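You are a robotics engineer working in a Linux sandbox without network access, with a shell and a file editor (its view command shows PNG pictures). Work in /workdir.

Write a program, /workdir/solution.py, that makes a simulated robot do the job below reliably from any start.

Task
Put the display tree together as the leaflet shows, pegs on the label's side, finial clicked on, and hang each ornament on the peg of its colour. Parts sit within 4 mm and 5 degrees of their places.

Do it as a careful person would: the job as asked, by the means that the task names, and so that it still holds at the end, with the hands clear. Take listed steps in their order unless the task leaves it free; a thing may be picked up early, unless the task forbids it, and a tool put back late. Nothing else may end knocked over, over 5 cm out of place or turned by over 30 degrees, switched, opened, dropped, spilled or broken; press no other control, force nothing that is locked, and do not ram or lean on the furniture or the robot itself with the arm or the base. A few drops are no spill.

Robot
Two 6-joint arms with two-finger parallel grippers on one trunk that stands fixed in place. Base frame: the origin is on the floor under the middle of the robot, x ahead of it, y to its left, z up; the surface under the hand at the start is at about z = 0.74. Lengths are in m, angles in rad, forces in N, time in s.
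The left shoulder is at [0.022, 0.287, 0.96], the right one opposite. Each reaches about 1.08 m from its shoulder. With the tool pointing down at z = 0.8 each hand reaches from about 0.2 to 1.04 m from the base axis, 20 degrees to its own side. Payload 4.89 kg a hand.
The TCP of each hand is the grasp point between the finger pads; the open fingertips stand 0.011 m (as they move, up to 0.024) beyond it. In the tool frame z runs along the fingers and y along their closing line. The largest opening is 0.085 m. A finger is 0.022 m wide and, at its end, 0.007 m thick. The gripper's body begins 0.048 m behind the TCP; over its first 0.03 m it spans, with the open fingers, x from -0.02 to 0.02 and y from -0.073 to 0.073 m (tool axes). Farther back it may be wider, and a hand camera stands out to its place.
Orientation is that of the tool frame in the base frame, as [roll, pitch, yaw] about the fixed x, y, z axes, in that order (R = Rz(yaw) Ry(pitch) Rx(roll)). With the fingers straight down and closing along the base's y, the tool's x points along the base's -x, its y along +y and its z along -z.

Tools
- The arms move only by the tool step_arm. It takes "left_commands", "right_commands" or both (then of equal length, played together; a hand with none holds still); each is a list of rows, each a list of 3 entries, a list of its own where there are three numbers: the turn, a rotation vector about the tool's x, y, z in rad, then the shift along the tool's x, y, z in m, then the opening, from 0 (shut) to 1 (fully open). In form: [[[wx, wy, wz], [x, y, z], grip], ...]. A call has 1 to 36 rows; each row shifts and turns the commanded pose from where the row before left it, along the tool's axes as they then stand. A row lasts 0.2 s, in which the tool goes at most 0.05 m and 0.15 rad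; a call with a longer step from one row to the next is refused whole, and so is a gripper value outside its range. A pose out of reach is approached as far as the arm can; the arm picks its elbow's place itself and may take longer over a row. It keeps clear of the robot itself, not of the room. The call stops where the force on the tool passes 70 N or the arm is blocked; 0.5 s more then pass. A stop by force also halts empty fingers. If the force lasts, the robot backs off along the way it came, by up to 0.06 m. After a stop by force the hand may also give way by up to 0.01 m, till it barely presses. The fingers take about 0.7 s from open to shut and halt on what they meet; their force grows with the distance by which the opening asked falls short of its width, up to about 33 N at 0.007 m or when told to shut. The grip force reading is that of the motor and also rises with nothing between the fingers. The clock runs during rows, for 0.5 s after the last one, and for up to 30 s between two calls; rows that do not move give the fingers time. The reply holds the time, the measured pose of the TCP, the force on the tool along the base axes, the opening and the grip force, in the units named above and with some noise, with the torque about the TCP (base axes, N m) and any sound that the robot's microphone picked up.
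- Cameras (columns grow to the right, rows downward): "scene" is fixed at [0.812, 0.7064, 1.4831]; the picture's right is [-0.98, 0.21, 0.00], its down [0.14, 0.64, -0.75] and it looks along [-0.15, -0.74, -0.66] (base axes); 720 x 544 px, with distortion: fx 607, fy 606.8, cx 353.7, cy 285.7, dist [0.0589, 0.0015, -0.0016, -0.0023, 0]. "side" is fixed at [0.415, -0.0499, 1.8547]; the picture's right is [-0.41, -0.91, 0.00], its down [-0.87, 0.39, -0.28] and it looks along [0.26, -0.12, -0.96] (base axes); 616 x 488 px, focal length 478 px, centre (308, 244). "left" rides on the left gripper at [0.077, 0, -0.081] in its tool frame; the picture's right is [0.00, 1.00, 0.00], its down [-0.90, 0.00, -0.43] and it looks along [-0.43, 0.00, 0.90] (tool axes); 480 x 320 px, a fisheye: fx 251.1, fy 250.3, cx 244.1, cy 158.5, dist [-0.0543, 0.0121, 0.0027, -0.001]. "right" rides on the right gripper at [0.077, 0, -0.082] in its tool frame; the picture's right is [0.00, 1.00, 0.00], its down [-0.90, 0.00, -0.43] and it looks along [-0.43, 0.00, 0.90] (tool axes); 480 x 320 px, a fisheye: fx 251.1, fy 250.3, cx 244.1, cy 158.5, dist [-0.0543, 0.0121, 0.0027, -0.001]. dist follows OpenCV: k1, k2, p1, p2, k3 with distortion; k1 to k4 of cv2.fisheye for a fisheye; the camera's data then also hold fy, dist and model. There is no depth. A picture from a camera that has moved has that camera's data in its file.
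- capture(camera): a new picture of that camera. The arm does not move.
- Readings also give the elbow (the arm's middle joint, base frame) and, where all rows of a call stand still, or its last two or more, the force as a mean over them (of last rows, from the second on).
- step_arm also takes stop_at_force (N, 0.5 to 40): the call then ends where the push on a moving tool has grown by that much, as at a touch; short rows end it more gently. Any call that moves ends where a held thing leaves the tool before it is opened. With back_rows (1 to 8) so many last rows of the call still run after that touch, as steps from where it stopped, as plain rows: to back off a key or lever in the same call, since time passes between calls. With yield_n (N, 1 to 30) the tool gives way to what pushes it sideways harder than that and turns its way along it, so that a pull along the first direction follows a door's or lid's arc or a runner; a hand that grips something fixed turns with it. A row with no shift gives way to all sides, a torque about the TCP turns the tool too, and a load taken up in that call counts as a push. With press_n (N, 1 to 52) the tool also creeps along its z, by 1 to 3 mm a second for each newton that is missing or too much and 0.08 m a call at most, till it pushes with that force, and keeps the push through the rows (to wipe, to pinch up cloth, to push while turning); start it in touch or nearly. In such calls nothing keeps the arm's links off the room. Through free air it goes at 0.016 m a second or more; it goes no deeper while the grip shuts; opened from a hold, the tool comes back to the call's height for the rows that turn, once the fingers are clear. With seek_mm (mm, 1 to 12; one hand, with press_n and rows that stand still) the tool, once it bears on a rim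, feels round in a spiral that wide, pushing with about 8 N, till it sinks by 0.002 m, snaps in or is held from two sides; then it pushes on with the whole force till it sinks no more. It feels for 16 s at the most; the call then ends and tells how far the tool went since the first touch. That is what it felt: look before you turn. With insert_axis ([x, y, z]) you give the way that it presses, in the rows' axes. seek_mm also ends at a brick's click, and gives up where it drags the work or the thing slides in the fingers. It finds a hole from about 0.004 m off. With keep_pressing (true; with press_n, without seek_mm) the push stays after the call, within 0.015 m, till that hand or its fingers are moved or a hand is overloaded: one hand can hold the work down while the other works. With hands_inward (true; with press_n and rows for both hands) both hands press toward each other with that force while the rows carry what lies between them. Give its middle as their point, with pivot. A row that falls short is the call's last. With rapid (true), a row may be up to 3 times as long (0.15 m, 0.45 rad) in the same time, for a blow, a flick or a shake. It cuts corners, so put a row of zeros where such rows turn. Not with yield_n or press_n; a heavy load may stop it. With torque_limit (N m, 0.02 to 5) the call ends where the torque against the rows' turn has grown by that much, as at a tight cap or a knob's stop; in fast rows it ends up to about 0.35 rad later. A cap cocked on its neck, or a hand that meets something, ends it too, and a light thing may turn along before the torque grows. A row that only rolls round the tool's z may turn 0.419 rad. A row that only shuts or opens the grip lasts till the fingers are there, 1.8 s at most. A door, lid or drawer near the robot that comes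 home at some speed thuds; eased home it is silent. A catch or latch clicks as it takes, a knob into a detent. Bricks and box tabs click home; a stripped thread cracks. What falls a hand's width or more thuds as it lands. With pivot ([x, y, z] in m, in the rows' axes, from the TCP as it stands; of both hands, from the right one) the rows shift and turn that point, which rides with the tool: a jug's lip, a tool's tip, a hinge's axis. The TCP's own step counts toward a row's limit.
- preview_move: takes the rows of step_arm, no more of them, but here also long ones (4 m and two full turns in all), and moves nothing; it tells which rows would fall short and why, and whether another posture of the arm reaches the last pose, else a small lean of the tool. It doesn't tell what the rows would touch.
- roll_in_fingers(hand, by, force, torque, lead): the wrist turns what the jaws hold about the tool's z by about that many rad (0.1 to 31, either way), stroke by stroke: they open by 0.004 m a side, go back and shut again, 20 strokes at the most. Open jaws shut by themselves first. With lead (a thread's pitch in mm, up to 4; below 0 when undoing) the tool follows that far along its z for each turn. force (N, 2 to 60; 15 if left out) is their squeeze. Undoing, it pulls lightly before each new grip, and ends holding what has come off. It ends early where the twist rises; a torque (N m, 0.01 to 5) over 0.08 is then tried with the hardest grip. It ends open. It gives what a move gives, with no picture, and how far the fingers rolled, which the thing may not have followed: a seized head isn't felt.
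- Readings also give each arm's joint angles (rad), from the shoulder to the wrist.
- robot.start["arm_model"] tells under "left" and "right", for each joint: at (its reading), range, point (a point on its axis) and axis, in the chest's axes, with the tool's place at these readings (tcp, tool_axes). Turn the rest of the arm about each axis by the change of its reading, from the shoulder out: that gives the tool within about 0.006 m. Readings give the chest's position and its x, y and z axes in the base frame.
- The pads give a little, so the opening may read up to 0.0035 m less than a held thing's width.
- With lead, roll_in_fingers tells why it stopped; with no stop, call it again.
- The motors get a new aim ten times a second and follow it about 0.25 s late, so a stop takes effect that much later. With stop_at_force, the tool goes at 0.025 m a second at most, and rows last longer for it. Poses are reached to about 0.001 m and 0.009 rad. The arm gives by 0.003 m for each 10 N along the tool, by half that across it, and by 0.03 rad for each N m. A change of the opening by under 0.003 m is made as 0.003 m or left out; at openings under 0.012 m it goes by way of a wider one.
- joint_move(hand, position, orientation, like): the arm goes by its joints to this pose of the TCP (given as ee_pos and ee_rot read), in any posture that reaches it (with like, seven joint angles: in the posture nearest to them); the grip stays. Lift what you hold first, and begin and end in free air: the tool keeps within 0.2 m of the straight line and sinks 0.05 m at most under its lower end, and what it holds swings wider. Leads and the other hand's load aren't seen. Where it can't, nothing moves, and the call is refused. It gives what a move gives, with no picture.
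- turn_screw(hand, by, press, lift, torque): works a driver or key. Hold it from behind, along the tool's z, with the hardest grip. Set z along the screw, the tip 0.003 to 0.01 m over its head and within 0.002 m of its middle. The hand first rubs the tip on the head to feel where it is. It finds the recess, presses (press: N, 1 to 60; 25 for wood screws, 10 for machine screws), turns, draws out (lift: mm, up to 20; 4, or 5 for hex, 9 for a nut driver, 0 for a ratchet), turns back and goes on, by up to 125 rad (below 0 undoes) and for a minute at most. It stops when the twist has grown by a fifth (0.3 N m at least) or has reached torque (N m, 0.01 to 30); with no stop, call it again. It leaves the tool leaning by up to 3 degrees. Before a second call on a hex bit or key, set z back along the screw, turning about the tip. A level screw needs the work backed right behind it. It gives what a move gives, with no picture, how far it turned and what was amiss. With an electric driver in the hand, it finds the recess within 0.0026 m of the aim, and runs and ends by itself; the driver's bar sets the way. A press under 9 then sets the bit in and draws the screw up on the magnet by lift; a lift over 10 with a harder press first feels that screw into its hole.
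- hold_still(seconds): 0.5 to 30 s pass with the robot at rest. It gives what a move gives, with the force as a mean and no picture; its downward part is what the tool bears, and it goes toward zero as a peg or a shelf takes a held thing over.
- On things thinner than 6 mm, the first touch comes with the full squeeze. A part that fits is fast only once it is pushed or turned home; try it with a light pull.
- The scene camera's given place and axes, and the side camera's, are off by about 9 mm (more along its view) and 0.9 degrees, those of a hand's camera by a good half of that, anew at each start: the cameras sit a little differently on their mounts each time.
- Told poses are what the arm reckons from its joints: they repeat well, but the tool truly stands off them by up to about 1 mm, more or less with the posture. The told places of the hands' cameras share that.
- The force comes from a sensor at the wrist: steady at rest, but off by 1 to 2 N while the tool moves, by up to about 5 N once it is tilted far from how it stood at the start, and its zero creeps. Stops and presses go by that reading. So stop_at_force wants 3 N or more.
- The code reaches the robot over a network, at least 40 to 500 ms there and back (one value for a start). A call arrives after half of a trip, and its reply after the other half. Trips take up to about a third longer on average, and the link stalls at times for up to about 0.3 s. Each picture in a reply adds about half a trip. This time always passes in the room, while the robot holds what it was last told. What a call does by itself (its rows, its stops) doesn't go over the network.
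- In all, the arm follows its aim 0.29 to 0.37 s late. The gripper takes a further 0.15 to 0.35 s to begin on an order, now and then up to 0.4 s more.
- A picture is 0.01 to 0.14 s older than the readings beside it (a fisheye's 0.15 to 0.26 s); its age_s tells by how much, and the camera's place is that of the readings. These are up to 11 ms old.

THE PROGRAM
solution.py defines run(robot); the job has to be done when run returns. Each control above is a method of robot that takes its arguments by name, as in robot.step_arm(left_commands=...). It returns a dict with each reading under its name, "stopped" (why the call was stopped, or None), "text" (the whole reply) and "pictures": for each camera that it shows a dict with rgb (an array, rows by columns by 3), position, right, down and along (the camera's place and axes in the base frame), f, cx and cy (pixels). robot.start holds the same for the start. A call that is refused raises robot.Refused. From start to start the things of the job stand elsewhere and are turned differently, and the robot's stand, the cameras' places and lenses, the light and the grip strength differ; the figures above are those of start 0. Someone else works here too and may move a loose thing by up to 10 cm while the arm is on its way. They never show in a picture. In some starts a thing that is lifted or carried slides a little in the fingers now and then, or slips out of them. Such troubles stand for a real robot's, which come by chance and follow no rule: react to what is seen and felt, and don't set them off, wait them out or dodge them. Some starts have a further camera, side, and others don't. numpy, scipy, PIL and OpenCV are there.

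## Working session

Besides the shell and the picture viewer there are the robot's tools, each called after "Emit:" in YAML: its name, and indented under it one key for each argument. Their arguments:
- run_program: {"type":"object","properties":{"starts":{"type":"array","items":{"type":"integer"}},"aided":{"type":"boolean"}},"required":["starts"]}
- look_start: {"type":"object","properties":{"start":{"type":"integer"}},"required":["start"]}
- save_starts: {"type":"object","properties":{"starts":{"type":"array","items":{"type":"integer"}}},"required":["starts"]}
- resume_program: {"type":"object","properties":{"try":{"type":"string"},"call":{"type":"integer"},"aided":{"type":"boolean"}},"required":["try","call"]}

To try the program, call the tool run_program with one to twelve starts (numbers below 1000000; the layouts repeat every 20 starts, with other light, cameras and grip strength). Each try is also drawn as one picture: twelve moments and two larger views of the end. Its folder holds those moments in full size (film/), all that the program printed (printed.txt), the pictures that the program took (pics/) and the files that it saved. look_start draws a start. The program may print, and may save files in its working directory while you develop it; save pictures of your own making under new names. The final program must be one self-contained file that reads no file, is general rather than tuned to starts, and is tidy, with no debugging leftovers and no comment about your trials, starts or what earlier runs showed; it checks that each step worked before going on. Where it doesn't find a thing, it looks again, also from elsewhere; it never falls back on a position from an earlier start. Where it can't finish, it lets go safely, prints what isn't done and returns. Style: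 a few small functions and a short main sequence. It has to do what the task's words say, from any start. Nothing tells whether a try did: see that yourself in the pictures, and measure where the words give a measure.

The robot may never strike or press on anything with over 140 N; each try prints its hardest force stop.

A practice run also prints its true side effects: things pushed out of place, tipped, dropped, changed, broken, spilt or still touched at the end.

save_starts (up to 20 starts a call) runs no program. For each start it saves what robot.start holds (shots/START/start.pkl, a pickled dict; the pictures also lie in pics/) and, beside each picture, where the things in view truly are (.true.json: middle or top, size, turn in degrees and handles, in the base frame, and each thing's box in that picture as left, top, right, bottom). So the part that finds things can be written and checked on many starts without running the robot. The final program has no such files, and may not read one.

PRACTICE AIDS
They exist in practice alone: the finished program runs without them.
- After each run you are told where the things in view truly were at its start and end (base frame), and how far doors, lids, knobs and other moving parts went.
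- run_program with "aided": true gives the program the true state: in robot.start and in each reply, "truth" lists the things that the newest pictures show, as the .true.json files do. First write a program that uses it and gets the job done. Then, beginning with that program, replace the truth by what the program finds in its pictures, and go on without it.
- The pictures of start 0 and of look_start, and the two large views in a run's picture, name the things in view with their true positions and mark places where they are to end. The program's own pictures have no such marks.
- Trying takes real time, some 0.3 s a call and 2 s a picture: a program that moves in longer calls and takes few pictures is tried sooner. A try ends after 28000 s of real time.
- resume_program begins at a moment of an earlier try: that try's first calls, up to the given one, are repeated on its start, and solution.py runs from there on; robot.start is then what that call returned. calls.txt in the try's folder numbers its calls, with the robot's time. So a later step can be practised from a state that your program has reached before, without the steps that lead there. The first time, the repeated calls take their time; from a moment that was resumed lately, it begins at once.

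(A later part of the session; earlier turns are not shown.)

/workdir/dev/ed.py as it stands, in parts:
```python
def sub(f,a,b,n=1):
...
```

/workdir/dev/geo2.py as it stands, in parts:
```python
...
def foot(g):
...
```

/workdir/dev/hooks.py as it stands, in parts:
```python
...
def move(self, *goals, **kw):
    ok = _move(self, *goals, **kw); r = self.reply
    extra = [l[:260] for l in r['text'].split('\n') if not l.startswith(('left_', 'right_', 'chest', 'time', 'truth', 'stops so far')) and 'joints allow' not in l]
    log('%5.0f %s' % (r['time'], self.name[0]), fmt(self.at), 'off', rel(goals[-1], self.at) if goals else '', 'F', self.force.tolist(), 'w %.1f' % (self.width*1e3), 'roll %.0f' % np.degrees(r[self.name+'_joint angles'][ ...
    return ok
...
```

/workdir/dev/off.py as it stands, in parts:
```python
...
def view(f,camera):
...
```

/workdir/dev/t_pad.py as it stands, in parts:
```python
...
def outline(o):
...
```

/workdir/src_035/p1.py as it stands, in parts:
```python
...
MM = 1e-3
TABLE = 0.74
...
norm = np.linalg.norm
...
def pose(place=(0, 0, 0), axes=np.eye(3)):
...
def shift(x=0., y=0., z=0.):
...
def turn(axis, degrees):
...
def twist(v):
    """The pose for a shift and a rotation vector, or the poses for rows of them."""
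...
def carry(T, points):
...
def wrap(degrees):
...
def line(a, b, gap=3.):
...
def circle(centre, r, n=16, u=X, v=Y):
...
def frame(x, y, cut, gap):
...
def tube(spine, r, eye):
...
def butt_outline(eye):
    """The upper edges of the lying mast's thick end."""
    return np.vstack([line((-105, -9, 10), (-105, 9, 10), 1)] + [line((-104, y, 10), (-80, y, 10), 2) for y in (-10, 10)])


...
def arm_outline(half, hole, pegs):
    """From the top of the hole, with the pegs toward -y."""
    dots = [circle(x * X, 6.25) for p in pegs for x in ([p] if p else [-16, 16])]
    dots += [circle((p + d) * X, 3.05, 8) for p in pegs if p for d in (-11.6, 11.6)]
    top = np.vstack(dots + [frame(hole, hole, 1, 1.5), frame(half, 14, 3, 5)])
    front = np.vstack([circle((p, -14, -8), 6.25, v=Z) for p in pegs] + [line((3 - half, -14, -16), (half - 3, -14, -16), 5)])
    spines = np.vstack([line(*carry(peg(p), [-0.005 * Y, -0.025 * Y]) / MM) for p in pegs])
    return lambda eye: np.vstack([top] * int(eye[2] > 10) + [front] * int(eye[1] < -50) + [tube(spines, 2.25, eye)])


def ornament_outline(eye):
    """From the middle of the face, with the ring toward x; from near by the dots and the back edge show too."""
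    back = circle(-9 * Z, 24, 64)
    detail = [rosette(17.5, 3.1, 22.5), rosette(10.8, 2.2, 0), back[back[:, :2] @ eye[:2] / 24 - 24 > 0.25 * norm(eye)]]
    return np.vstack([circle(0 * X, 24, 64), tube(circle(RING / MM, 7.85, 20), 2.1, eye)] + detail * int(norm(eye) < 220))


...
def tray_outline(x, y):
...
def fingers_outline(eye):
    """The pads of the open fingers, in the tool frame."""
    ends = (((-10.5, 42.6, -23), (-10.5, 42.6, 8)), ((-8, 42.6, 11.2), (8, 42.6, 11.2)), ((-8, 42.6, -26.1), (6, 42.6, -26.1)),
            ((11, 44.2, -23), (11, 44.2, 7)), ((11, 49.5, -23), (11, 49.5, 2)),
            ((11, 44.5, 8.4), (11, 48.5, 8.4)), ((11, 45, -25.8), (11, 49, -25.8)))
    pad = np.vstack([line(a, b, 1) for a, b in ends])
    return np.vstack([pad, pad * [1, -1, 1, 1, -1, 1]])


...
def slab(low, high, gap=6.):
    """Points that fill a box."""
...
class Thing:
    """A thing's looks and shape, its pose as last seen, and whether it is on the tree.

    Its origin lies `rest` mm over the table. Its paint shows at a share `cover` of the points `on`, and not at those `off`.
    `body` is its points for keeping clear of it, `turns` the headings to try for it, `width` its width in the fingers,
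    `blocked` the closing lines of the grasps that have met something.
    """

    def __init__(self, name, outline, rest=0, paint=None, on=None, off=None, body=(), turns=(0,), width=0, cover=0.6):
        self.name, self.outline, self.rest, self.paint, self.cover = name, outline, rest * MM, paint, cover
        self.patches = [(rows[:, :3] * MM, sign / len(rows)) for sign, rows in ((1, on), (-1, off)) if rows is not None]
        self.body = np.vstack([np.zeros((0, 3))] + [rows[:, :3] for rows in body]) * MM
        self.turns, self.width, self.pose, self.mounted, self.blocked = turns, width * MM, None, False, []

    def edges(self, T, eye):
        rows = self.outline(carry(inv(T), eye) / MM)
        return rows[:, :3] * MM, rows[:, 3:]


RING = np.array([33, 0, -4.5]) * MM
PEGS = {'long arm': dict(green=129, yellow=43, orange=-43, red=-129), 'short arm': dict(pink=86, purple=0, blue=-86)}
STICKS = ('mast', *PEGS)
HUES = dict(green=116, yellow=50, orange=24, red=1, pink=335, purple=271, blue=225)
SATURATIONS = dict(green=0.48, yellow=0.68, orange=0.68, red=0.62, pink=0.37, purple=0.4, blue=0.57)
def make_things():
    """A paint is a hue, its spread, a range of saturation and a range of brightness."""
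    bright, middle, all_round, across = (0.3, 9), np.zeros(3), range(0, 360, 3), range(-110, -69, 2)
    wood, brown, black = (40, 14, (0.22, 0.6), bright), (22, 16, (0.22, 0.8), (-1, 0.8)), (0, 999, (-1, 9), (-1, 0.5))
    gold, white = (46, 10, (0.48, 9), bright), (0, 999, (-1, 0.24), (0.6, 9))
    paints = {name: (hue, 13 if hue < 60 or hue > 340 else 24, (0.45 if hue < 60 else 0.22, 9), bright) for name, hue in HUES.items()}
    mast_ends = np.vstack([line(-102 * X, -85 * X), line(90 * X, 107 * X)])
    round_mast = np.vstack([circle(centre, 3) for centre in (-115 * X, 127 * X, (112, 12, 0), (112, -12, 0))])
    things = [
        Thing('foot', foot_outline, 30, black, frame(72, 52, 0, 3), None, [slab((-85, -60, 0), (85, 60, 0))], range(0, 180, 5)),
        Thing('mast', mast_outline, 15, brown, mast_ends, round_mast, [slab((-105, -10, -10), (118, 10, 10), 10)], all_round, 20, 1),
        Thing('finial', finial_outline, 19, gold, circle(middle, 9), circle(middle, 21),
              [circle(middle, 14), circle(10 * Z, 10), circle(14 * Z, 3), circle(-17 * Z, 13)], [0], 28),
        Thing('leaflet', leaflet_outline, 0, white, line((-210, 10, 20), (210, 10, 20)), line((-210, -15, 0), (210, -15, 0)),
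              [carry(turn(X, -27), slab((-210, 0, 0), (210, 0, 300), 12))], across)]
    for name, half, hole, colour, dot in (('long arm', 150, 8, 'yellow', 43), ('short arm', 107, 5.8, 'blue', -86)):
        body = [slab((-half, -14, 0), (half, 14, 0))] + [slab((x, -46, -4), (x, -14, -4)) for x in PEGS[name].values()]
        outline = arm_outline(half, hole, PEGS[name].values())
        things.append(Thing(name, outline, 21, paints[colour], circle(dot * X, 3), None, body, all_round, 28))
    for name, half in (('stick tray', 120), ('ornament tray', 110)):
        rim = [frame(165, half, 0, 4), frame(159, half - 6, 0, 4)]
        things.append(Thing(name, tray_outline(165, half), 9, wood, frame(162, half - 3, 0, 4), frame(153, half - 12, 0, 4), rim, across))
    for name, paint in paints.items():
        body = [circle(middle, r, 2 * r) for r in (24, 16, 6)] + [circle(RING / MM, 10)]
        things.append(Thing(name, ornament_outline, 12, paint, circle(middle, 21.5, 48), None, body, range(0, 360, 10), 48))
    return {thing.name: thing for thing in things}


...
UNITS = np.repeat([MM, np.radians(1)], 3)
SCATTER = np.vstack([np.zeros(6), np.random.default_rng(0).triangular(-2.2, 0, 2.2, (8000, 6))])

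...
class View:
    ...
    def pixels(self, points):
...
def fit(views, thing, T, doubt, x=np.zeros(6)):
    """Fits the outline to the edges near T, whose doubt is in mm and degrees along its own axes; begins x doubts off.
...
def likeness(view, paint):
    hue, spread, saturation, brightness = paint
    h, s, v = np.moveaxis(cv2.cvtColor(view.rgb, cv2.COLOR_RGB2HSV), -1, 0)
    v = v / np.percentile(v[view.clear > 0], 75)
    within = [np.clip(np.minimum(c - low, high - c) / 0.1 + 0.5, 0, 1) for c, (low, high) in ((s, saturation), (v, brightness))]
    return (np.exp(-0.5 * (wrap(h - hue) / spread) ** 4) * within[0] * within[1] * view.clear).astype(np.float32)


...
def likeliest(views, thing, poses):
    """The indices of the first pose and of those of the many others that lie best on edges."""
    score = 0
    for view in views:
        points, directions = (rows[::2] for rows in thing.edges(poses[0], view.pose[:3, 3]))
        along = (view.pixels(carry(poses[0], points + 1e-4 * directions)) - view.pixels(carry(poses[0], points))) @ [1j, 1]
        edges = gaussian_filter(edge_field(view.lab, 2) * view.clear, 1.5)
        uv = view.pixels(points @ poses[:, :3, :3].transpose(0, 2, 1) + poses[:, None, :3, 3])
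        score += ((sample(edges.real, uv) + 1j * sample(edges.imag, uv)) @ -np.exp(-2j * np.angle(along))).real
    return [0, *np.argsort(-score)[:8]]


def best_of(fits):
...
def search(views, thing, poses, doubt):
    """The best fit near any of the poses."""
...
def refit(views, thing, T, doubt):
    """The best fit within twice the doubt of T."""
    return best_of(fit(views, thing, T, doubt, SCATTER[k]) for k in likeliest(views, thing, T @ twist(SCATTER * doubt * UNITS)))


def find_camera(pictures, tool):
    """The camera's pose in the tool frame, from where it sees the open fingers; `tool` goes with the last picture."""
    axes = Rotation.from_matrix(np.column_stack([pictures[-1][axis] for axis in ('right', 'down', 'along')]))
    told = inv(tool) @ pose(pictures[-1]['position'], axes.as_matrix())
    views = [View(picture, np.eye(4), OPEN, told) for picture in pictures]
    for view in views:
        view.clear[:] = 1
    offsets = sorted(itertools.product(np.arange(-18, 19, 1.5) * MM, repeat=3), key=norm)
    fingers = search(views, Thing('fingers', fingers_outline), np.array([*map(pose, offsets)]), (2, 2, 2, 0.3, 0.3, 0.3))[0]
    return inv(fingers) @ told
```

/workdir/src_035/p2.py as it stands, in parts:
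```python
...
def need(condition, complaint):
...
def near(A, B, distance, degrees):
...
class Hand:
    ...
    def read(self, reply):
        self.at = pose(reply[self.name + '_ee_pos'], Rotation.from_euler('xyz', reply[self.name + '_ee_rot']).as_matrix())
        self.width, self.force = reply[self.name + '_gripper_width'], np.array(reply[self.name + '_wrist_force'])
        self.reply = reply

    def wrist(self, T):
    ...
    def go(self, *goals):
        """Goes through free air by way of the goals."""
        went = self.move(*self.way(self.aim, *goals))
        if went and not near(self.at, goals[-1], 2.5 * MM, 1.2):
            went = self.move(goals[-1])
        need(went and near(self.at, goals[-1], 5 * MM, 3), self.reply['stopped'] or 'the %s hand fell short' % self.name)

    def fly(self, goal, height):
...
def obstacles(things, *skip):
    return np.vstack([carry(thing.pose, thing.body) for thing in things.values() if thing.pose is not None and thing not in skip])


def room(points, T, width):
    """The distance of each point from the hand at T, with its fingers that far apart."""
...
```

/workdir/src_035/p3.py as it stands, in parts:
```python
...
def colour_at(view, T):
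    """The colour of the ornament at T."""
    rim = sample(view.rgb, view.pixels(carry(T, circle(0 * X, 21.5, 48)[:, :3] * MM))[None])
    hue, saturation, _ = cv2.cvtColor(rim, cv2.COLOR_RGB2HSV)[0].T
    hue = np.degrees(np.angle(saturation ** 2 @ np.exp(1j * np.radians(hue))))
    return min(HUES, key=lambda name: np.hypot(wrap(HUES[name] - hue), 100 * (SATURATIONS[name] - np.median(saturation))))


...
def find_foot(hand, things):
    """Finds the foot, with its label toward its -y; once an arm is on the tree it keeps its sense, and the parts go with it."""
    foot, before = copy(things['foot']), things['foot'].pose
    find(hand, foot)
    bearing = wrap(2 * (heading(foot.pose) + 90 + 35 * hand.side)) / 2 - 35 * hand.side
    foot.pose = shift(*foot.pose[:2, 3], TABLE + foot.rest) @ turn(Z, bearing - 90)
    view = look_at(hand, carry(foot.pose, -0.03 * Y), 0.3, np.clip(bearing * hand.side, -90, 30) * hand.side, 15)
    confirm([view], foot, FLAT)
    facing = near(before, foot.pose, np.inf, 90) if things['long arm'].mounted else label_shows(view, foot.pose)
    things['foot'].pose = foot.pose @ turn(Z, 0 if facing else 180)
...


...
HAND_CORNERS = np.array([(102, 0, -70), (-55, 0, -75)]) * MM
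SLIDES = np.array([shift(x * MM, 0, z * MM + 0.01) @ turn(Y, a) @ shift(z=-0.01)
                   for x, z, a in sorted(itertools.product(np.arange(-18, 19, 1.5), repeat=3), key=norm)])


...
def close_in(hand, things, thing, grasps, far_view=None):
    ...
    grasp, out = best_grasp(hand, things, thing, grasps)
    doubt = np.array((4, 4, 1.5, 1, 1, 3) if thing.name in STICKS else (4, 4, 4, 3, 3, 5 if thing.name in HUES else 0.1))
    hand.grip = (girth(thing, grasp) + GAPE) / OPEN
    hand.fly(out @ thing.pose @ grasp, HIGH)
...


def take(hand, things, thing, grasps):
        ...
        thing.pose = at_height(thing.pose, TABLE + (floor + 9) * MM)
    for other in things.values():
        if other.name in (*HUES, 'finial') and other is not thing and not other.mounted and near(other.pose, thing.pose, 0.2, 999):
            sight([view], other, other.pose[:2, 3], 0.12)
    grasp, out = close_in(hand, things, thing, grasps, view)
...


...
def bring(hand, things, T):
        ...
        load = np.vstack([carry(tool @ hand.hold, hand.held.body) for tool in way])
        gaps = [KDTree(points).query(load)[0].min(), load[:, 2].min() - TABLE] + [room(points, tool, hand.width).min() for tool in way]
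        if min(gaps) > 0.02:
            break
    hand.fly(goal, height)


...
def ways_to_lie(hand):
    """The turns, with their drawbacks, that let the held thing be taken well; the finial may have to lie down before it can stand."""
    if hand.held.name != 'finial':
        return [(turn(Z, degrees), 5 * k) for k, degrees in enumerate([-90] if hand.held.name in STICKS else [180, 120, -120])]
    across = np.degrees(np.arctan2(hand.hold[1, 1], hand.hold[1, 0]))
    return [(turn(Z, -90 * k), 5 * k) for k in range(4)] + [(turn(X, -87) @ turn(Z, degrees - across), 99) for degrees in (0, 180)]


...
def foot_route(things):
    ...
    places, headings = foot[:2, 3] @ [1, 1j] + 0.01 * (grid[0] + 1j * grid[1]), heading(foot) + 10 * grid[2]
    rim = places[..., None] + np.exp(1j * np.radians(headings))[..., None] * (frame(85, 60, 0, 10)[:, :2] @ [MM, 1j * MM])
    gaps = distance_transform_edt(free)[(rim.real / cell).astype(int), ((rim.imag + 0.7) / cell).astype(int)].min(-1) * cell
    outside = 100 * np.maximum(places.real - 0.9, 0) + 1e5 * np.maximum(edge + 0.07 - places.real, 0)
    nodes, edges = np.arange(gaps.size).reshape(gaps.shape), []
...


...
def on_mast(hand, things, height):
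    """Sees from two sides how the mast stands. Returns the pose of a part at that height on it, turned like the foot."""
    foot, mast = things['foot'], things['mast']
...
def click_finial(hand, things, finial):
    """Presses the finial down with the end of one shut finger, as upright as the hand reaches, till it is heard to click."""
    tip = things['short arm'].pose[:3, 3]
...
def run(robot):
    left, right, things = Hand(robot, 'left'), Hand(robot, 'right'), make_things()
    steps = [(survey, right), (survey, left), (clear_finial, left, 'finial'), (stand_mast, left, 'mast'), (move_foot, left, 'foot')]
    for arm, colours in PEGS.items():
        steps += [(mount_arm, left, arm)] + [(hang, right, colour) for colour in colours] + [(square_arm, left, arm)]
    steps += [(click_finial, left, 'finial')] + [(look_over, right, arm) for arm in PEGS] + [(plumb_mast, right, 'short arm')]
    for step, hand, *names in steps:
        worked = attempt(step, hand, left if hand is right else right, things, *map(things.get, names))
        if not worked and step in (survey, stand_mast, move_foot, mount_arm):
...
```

```bash
cd /workdir && python3 - <<'E'
exec(open('dev/ed.py').read())
sub(p1,'''    return np.vstack([line((-105, -9, 10), (-105, 9, 10), 1)] + [line((-104, y, 10), (-80, y, 10), 2) for y in (-10, 10)])
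''','''    sides = [line((-104, y, 10), (-80, y, 10), 2) for y in (-10, 10)]
    return np.vstack([line((-105, -9, 10), (-105, 9, 10), 1)] + sides)
''')
sub(p1,'''    front = np.vstack([circle((p, -14, -8), 6.25, v=Z) for p in pegs] + [line((3 - half, -14, -16), (half - 3, -14, -16), 5)])
''','''    lower_edge = line((3 - half, -14, -16), (half - 3, -14, -16), 5)
    front = np.vstack([circle((p, -14, -8), 6.25, v=Z) for p in pegs] + [lower_edge])
''')
sub(p1,'''    return np.vstack([circle(0 * X, 24, 64), tube(circle(RING / MM, 7.85, 20), 2.1, eye)] + detail * int(norm(eye) < 220))
''','''    ring = tube(circle(RING / MM, 7.85, 20), 2.1, eye)
    return np.vstack([circle(0 * X, 24, 64), ring] + detail * int(norm(eye) < 220))
''')
sub(p1,'''    ends = (((-10.5, 42.6, -23), (-10.5, 42.6, 8)), ((-8, 42.6, 11.2), (8, 42.6, 11.2)), ((-8, 42.6, -26.1), (6, 42.6, -26.1)),
''','''    ends = (((-10.5, 42.6, -23), (-10.5, 42.6, 8)),
            ((-8, 42.6, 11.2), (8, 42.6, 11.2)), ((-8, 42.6, -26.1), (6, 42.6, -26.1)),
''')
sub(p1,'''    Its origin lies `rest` mm over the table. Its paint shows at a share `cover` of the points `on`, and not at those `off`.
''','''    Its origin lies `rest` mm over the table. Its paint shows at a share `cover` of the points `on`, and not at `off`.
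''')
sub(p1,'''    paints = {name: (hue, 13 if hue < 60 or hue > 340 else 24, (0.45 if hue < 60 else 0.22, 9), bright) for name, hue in HUES.items()}
''','''    paints = {name: (hue, 13, (0.45, 9), bright) if hue < 60 else (hue, 24, (0.22, 9), bright)
              for name, hue in HUES.items()}
''')
sub(p1,'''        Thing('foot', foot_outline, 30, black, frame(72, 52, 0, 3), None, [slab((-85, -60, 0), (85, 60, 0))], range(0, 180, 5)),
        Thing('mast', mast_outline, 15, brown, mast_ends, round_mast, [slab((-105, -10, -10), (118, 10, 10), 10)], all_round, 20, 1),
''','''        Thing('foot', foot_outline, 30, black, frame(72, 52, 0, 3), None,
              [slab((-85, -60, 0), (85, 60, 0))], range(0, 180, 5)),
        Thing('mast', mast_outline, 15, brown, mast_ends, round_mast,
              [slab((-105, -10, -10), (118, 10, 10), 10)], all_round, 20, 1),
''')
sub(p1,'''        Thing('leaflet', leaflet_outline, 0, white, line((-210, 10, 20), (210, 10, 20)), line((-210, -15, 0), (210, -15, 0)),
''','''        Thing('leaflet', leaflet_outline, 0, white, line((-210, 10, 20), (210, 10, 20)), before_leaflet,
''')
sub(p1,'''    things = [
        Thing('foot\'''','''    before_leaflet = line((-210, -15, 0), (210, -15, 0))
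    things = [
        Thing('foot\'''')
sub(p1,'''        things.append(Thing(name, tray_outline(165, half), 9, wood, frame(162, half - 3, 0, 4), frame(153, half - 12, 0, 4), rim, across))
''','''        on, off = frame(162, half - 3, 0, 4), frame(153, half - 12, 0, 4)
        things.append(Thing(name, tray_outline(165, half), 9, wood, on, off, rim, across))
''')
sub(p1,'''        things.append(Thing(name, ornament_outline, 12, paint, circle(middle, 21.5, 48), None, body, range(0, 360, 10), 48))
''','''        things.append(Thing(name, ornament_outline, 12, paint, BRIM, None, body, range(0, 360, 10), 48))
''')
sub(p1,'''RING = np.array([33, 0, -4.5]) * MM
''','''RING = np.array([33, 0, -4.5]) * MM
BRIM = circle(0 * X, 21.5, 48)
''')
sub(p3,'''circle(0 * X, 21.5, 48)[:, :3] * MM''','''BRIM[:, :3] * MM''')
sub(p1,'''    within = [np.clip(np.minimum(c - low, high - c) / 0.1 + 0.5, 0, 1) for c, (low, high) in ((s, saturation), (v, brightness))]
''','''    within = [np.clip(np.minimum(c - low, high - c) / 0.1 + 0.5, 0, 1)
              for c, (low, high) in ((s, saturation), (v, brightness))]
''')
sub(p1,'''        along = (view.pixels(carry(poses[0], points + 1e-4 * directions)) - view.pixels(carry(poses[0], points))) @ [1j, 1]
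''','''        here, ahead = (view.pixels(carry(poses[0], points + s * directions)) for s in (0, 1e-4))
        along = (ahead - here) @ [1j, 1]
''')
sub(p1,'''    return best_of(fit(views, thing, T, doubt, SCATTER[k]) for k in likeliest(views, thing, T @ twist(SCATTER * doubt * UNITS)))
''','''    poses = T @ twist(SCATTER * doubt * UNITS)
    return best_of(fit(views, thing, T, doubt, SCATTER[k]) for k in likeliest(views, thing, poses))
''')
sub(p1,'''    offsets = sorted(itertools.product(np.arange(-18, 19, 1.5) * MM, repeat=3), key=norm)
    fingers = search(views, Thing('fingers', fingers_outline), np.array([*map(pose, offsets)]), (2, 2, 2, 0.3, 0.3, 0.3))[0]
''','''    poses = np.array([pose(offset * MM) for offset in OFFSETS])
    fingers = search(views, Thing('fingers', fingers_outline), poses, (2, 2, 2, 0.3, 0.3, 0.3))[0]
''')
sub(p1,'''SCATTER = ''','''OFFSETS = np.array(sorted(itertools.product(np.arange(-18, 19, 1.5), repeat=3), key=norm))
SCATTER = ''')
sub(p3,'''SLIDES = np.array([shift(x * MM, 0, z * MM + 0.01) @ turn(Y, a) @ shift(z=-0.01)
                   for x, z, a in sorted(itertools.product(np.arange(-18, 19, 1.5), repeat=3), key=norm)])
''','''SLIDES = np.array([shift(x * MM, 0, z * MM + 0.01) @ turn(Y, a) @ shift(z=-0.01) for x, z, a in OFFSETS])
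''')
sub(p2,'''        self.at = pose(reply[self.name + '_ee_pos'], Rotation.from_euler('xyz', reply[self.name + '_ee_rot']).as_matrix())
        self.width, self.force = reply[self.name + '_gripper_width'], np.array(reply[self.name + '_wrist_force'])
        self.reply = reply
''','''        axes = Rotation.from_euler('xyz', reply[self.name + '_ee_rot']).as_matrix()
        self.at, self.width = pose(reply[self.name + '_ee_pos'], axes), reply[self.name + '_gripper_width']
        self.reply = reply
''')
sub(p2,'''        need(went and near(self.at, goals[-1], 5 * MM, 3), self.reply['stopped'] or 'the %s hand fell short' % self.name)
''','''        complaint = self.reply['stopped'] or 'the %s hand fell short' % self.name
        need(went and near(self.at, goals[-1], 5 * MM, 3), complaint)
''')
sub(p2,'''    return np.vstack([carry(thing.pose, thing.body) for thing in things.values() if thing.pose is not None and thing not in skip])
''','''    known = [thing for thing in things.values() if thing.pose is not None and thing not in skip]
    return np.vstack([carry(thing.pose, thing.body) for thing in known])
''')
sub(p3,'''    hue = np.degrees(np.angle(saturation ** 2 @ np.exp(1j * np.radians(hue))))
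    return min(HUES, key=lambda name: np.hypot(wrap(HUES[name] - hue), 100 * (SATURATIONS[name] - np.median(saturation))))
''','''    hue, saturation = np.degrees(np.angle(saturation ** 2 @ np.exp(1j * np.radians(hue)))), np.median(saturation)
    return min(HUES, key=lambda name: np.hypot(wrap(HUES[name] - hue), 100 * (SATURATIONS[name] - saturation)))
''')
sub(p3,'''    """Finds the foot, with its label toward its -y; once an arm is on the tree it keeps its sense, and the parts go with it."""''',
'''    """Finds the foot, with its label toward its -y (as before, once it bears an arm); the tree's parts go with it."""''')
sub(p3,'''    doubt = np.array((4, 4, 1.5, 1, 1, 3) if thing.name in STICKS else (4, 4, 4, 3, 3, 5 if thing.name in HUES else 0.1))
''','''    spin = 5 if thing.name in HUES else 0.1
    doubt = np.array((4, 4, 1.5, 1, 1, 3) if thing.name in STICKS else (4, 4, 4, 3, 3, spin))
''')
sub(p3,'''    for other in things.values():
        if other.name in (*HUES, 'finial') and other is not thing and not other.mounted and near(other.pose, thing.pose, 0.2, 999):
''','''    for other in map(things.get, (*HUES, 'finial')):
        if other is not thing and not other.mounted and near(other.pose, thing.pose, 0.2, np.inf):
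''')
sub(p3,'''        gaps = [KDTree(points).query(load)[0].min(), load[:, 2].min() - TABLE] + [room(points, tool, hand.width).min() for tool in way]
        if min(gaps) > 0.02:
''','''        gaps = [room(points, tool, hand.width).min() for tool in way]
        if min(*gaps, KDTree(points).query(load)[0].min(), load[:, 2].min() - TABLE) > 0.02:
''')
sub(p3,'''    """The turns, with their drawbacks, that let the held thing be taken well; the finial may have to lie down before it can stand."""
    if hand.held.name != 'finial':
        return [(turn(Z, degrees), 5 * k) for k, degrees in enumerate([-90] if hand.held.name in STICKS else [180, 120, -120])]
''','''    """The turns, with their drawbacks, that let the held thing be taken well; an upturned finial lies down first."""
    if hand.held.name != 'finial':
        headings = [-90] if hand.held.name in STICKS else [180, 120, -120]
        return [(turn(Z, degrees), 5 * k) for k, degrees in enumerate(headings)]
''')
sub(p3,'''    return [(turn(Z, -90 * k), 5 * k) for k in range(4)] + [(turn(X, -87) @ turn(Z, degrees - across), 99) for degrees in (0, 180)]
''','''    lying = [(turn(X, -87) @ turn(Z, degrees - across), 99) for degrees in (0, 180)]
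    return [(turn(Z, -90 * k), 5 * k) for k in range(4)] + lying
''')
sub(p3,'''    rim = places[..., None] + np.exp(1j * np.radians(headings))[..., None] * (frame(85, 60, 0, 10)[:, :2] @ [MM, 1j * MM])
    gaps = distance_transform_edt(free)[(rim.real / cell).astype(int), ((rim.imag + 0.7) / cell).astype(int)].min(-1) * cell
''','''    rim = np.exp(1j * np.radians(headings))[..., None] * (frame(85, 60, 0, 10)[:, :2] @ [MM, 1j * MM])
    rim = (rim + places[..., None] + 0.7j) / cell
    gaps = distance_transform_edt(free)[rim.real.astype(int), rim.imag.astype(int)].min(-1) * cell
''')
sub(p3,'''    """Sees from two sides how the mast stands. Returns the pose of a part at that height on it, turned like the foot."""''',
'''    """Sees from two sides how the mast stands. Returns an arm's pose at that height on it, turned like the foot."""''')
sub(p3,'''    """Presses the finial down with the end of one shut finger, as upright as the hand reaches, till it is heard to click."""''',
'''    """Presses the finial down with the end of one shut finger, as upright as the hand reaches, till it clicks."""''')
sub(p3,'''    steps = [(survey, right), (survey, left), (clear_finial, left, 'finial'), (stand_mast, left, 'mast'), (move_foot, left, 'foot')]
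''','''    steps = [(survey, right), (survey, left), (clear_finial, left, 'finial')]
    steps += [(stand_mast, left, 'mast'), (move_foot, left, 'foot')]
''')
sub(p3,'''    steps += [(click_finial, left, 'finial')] + [(look_over, right, arm) for arm in PEGS] + [(plumb_mast, right, 'short arm')]
''','''    steps += [(click_finial, left, 'finial')]
    steps += [(look_over, right, arm) for arm in PEGS] + [(plumb_mast, right, 'short arm')]
''')
sub('/workdir/dev/hooks.py',"self.force.tolist()","r[self.name+'_wrist_force']")
E
grep -n "\.force" src/*.py dev/hooks.py dev/neardrop.py dev/lean.py; ./build.sh src/p1.py src/p2.py src/p3.py; awk 'length>120{print FNR": "$0}' solution.py
python3 - <<'E'
import importlib.util,numpy as np,itertools
def load(text):
    ns={}; exec(text,ns); return ns
new=load(open('/workdir/solution.py').read()); old=load(''.join(open('/workdir/src_035/p%d.py'%k).read() for k in (1,2,3)))
a,b=new['make_things'](),old['make_things']()
for n in a:
    assert a[n].paint==b[n].paint,n
    assert np.allclose(a[n].body,b[n].body) and list(a[n].turns)==list(b[n].turns) and a[n].cover==b[n].cover and a[n].width==b[n].width
    for p,q in zip(a[n].patches,b[n].patches): assert np.allclose(p[0],q[0]) and p[1]==q[1]
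    for eye in ([100,-100,100],[10,20,300]): assert np.allclose(a[n].outline(np.array(eye,float)),b[n].outline(np.array(eye,float)))
for f in ('butt_outline','fingers_outline'): assert np.allclose(new[f](np.ones(3)),old[f](np.ones(3)))
assert np.allclose(new['SLIDES'],old['SLIDES']); print('same')
E
```

```text
1274 solution.py
same
```

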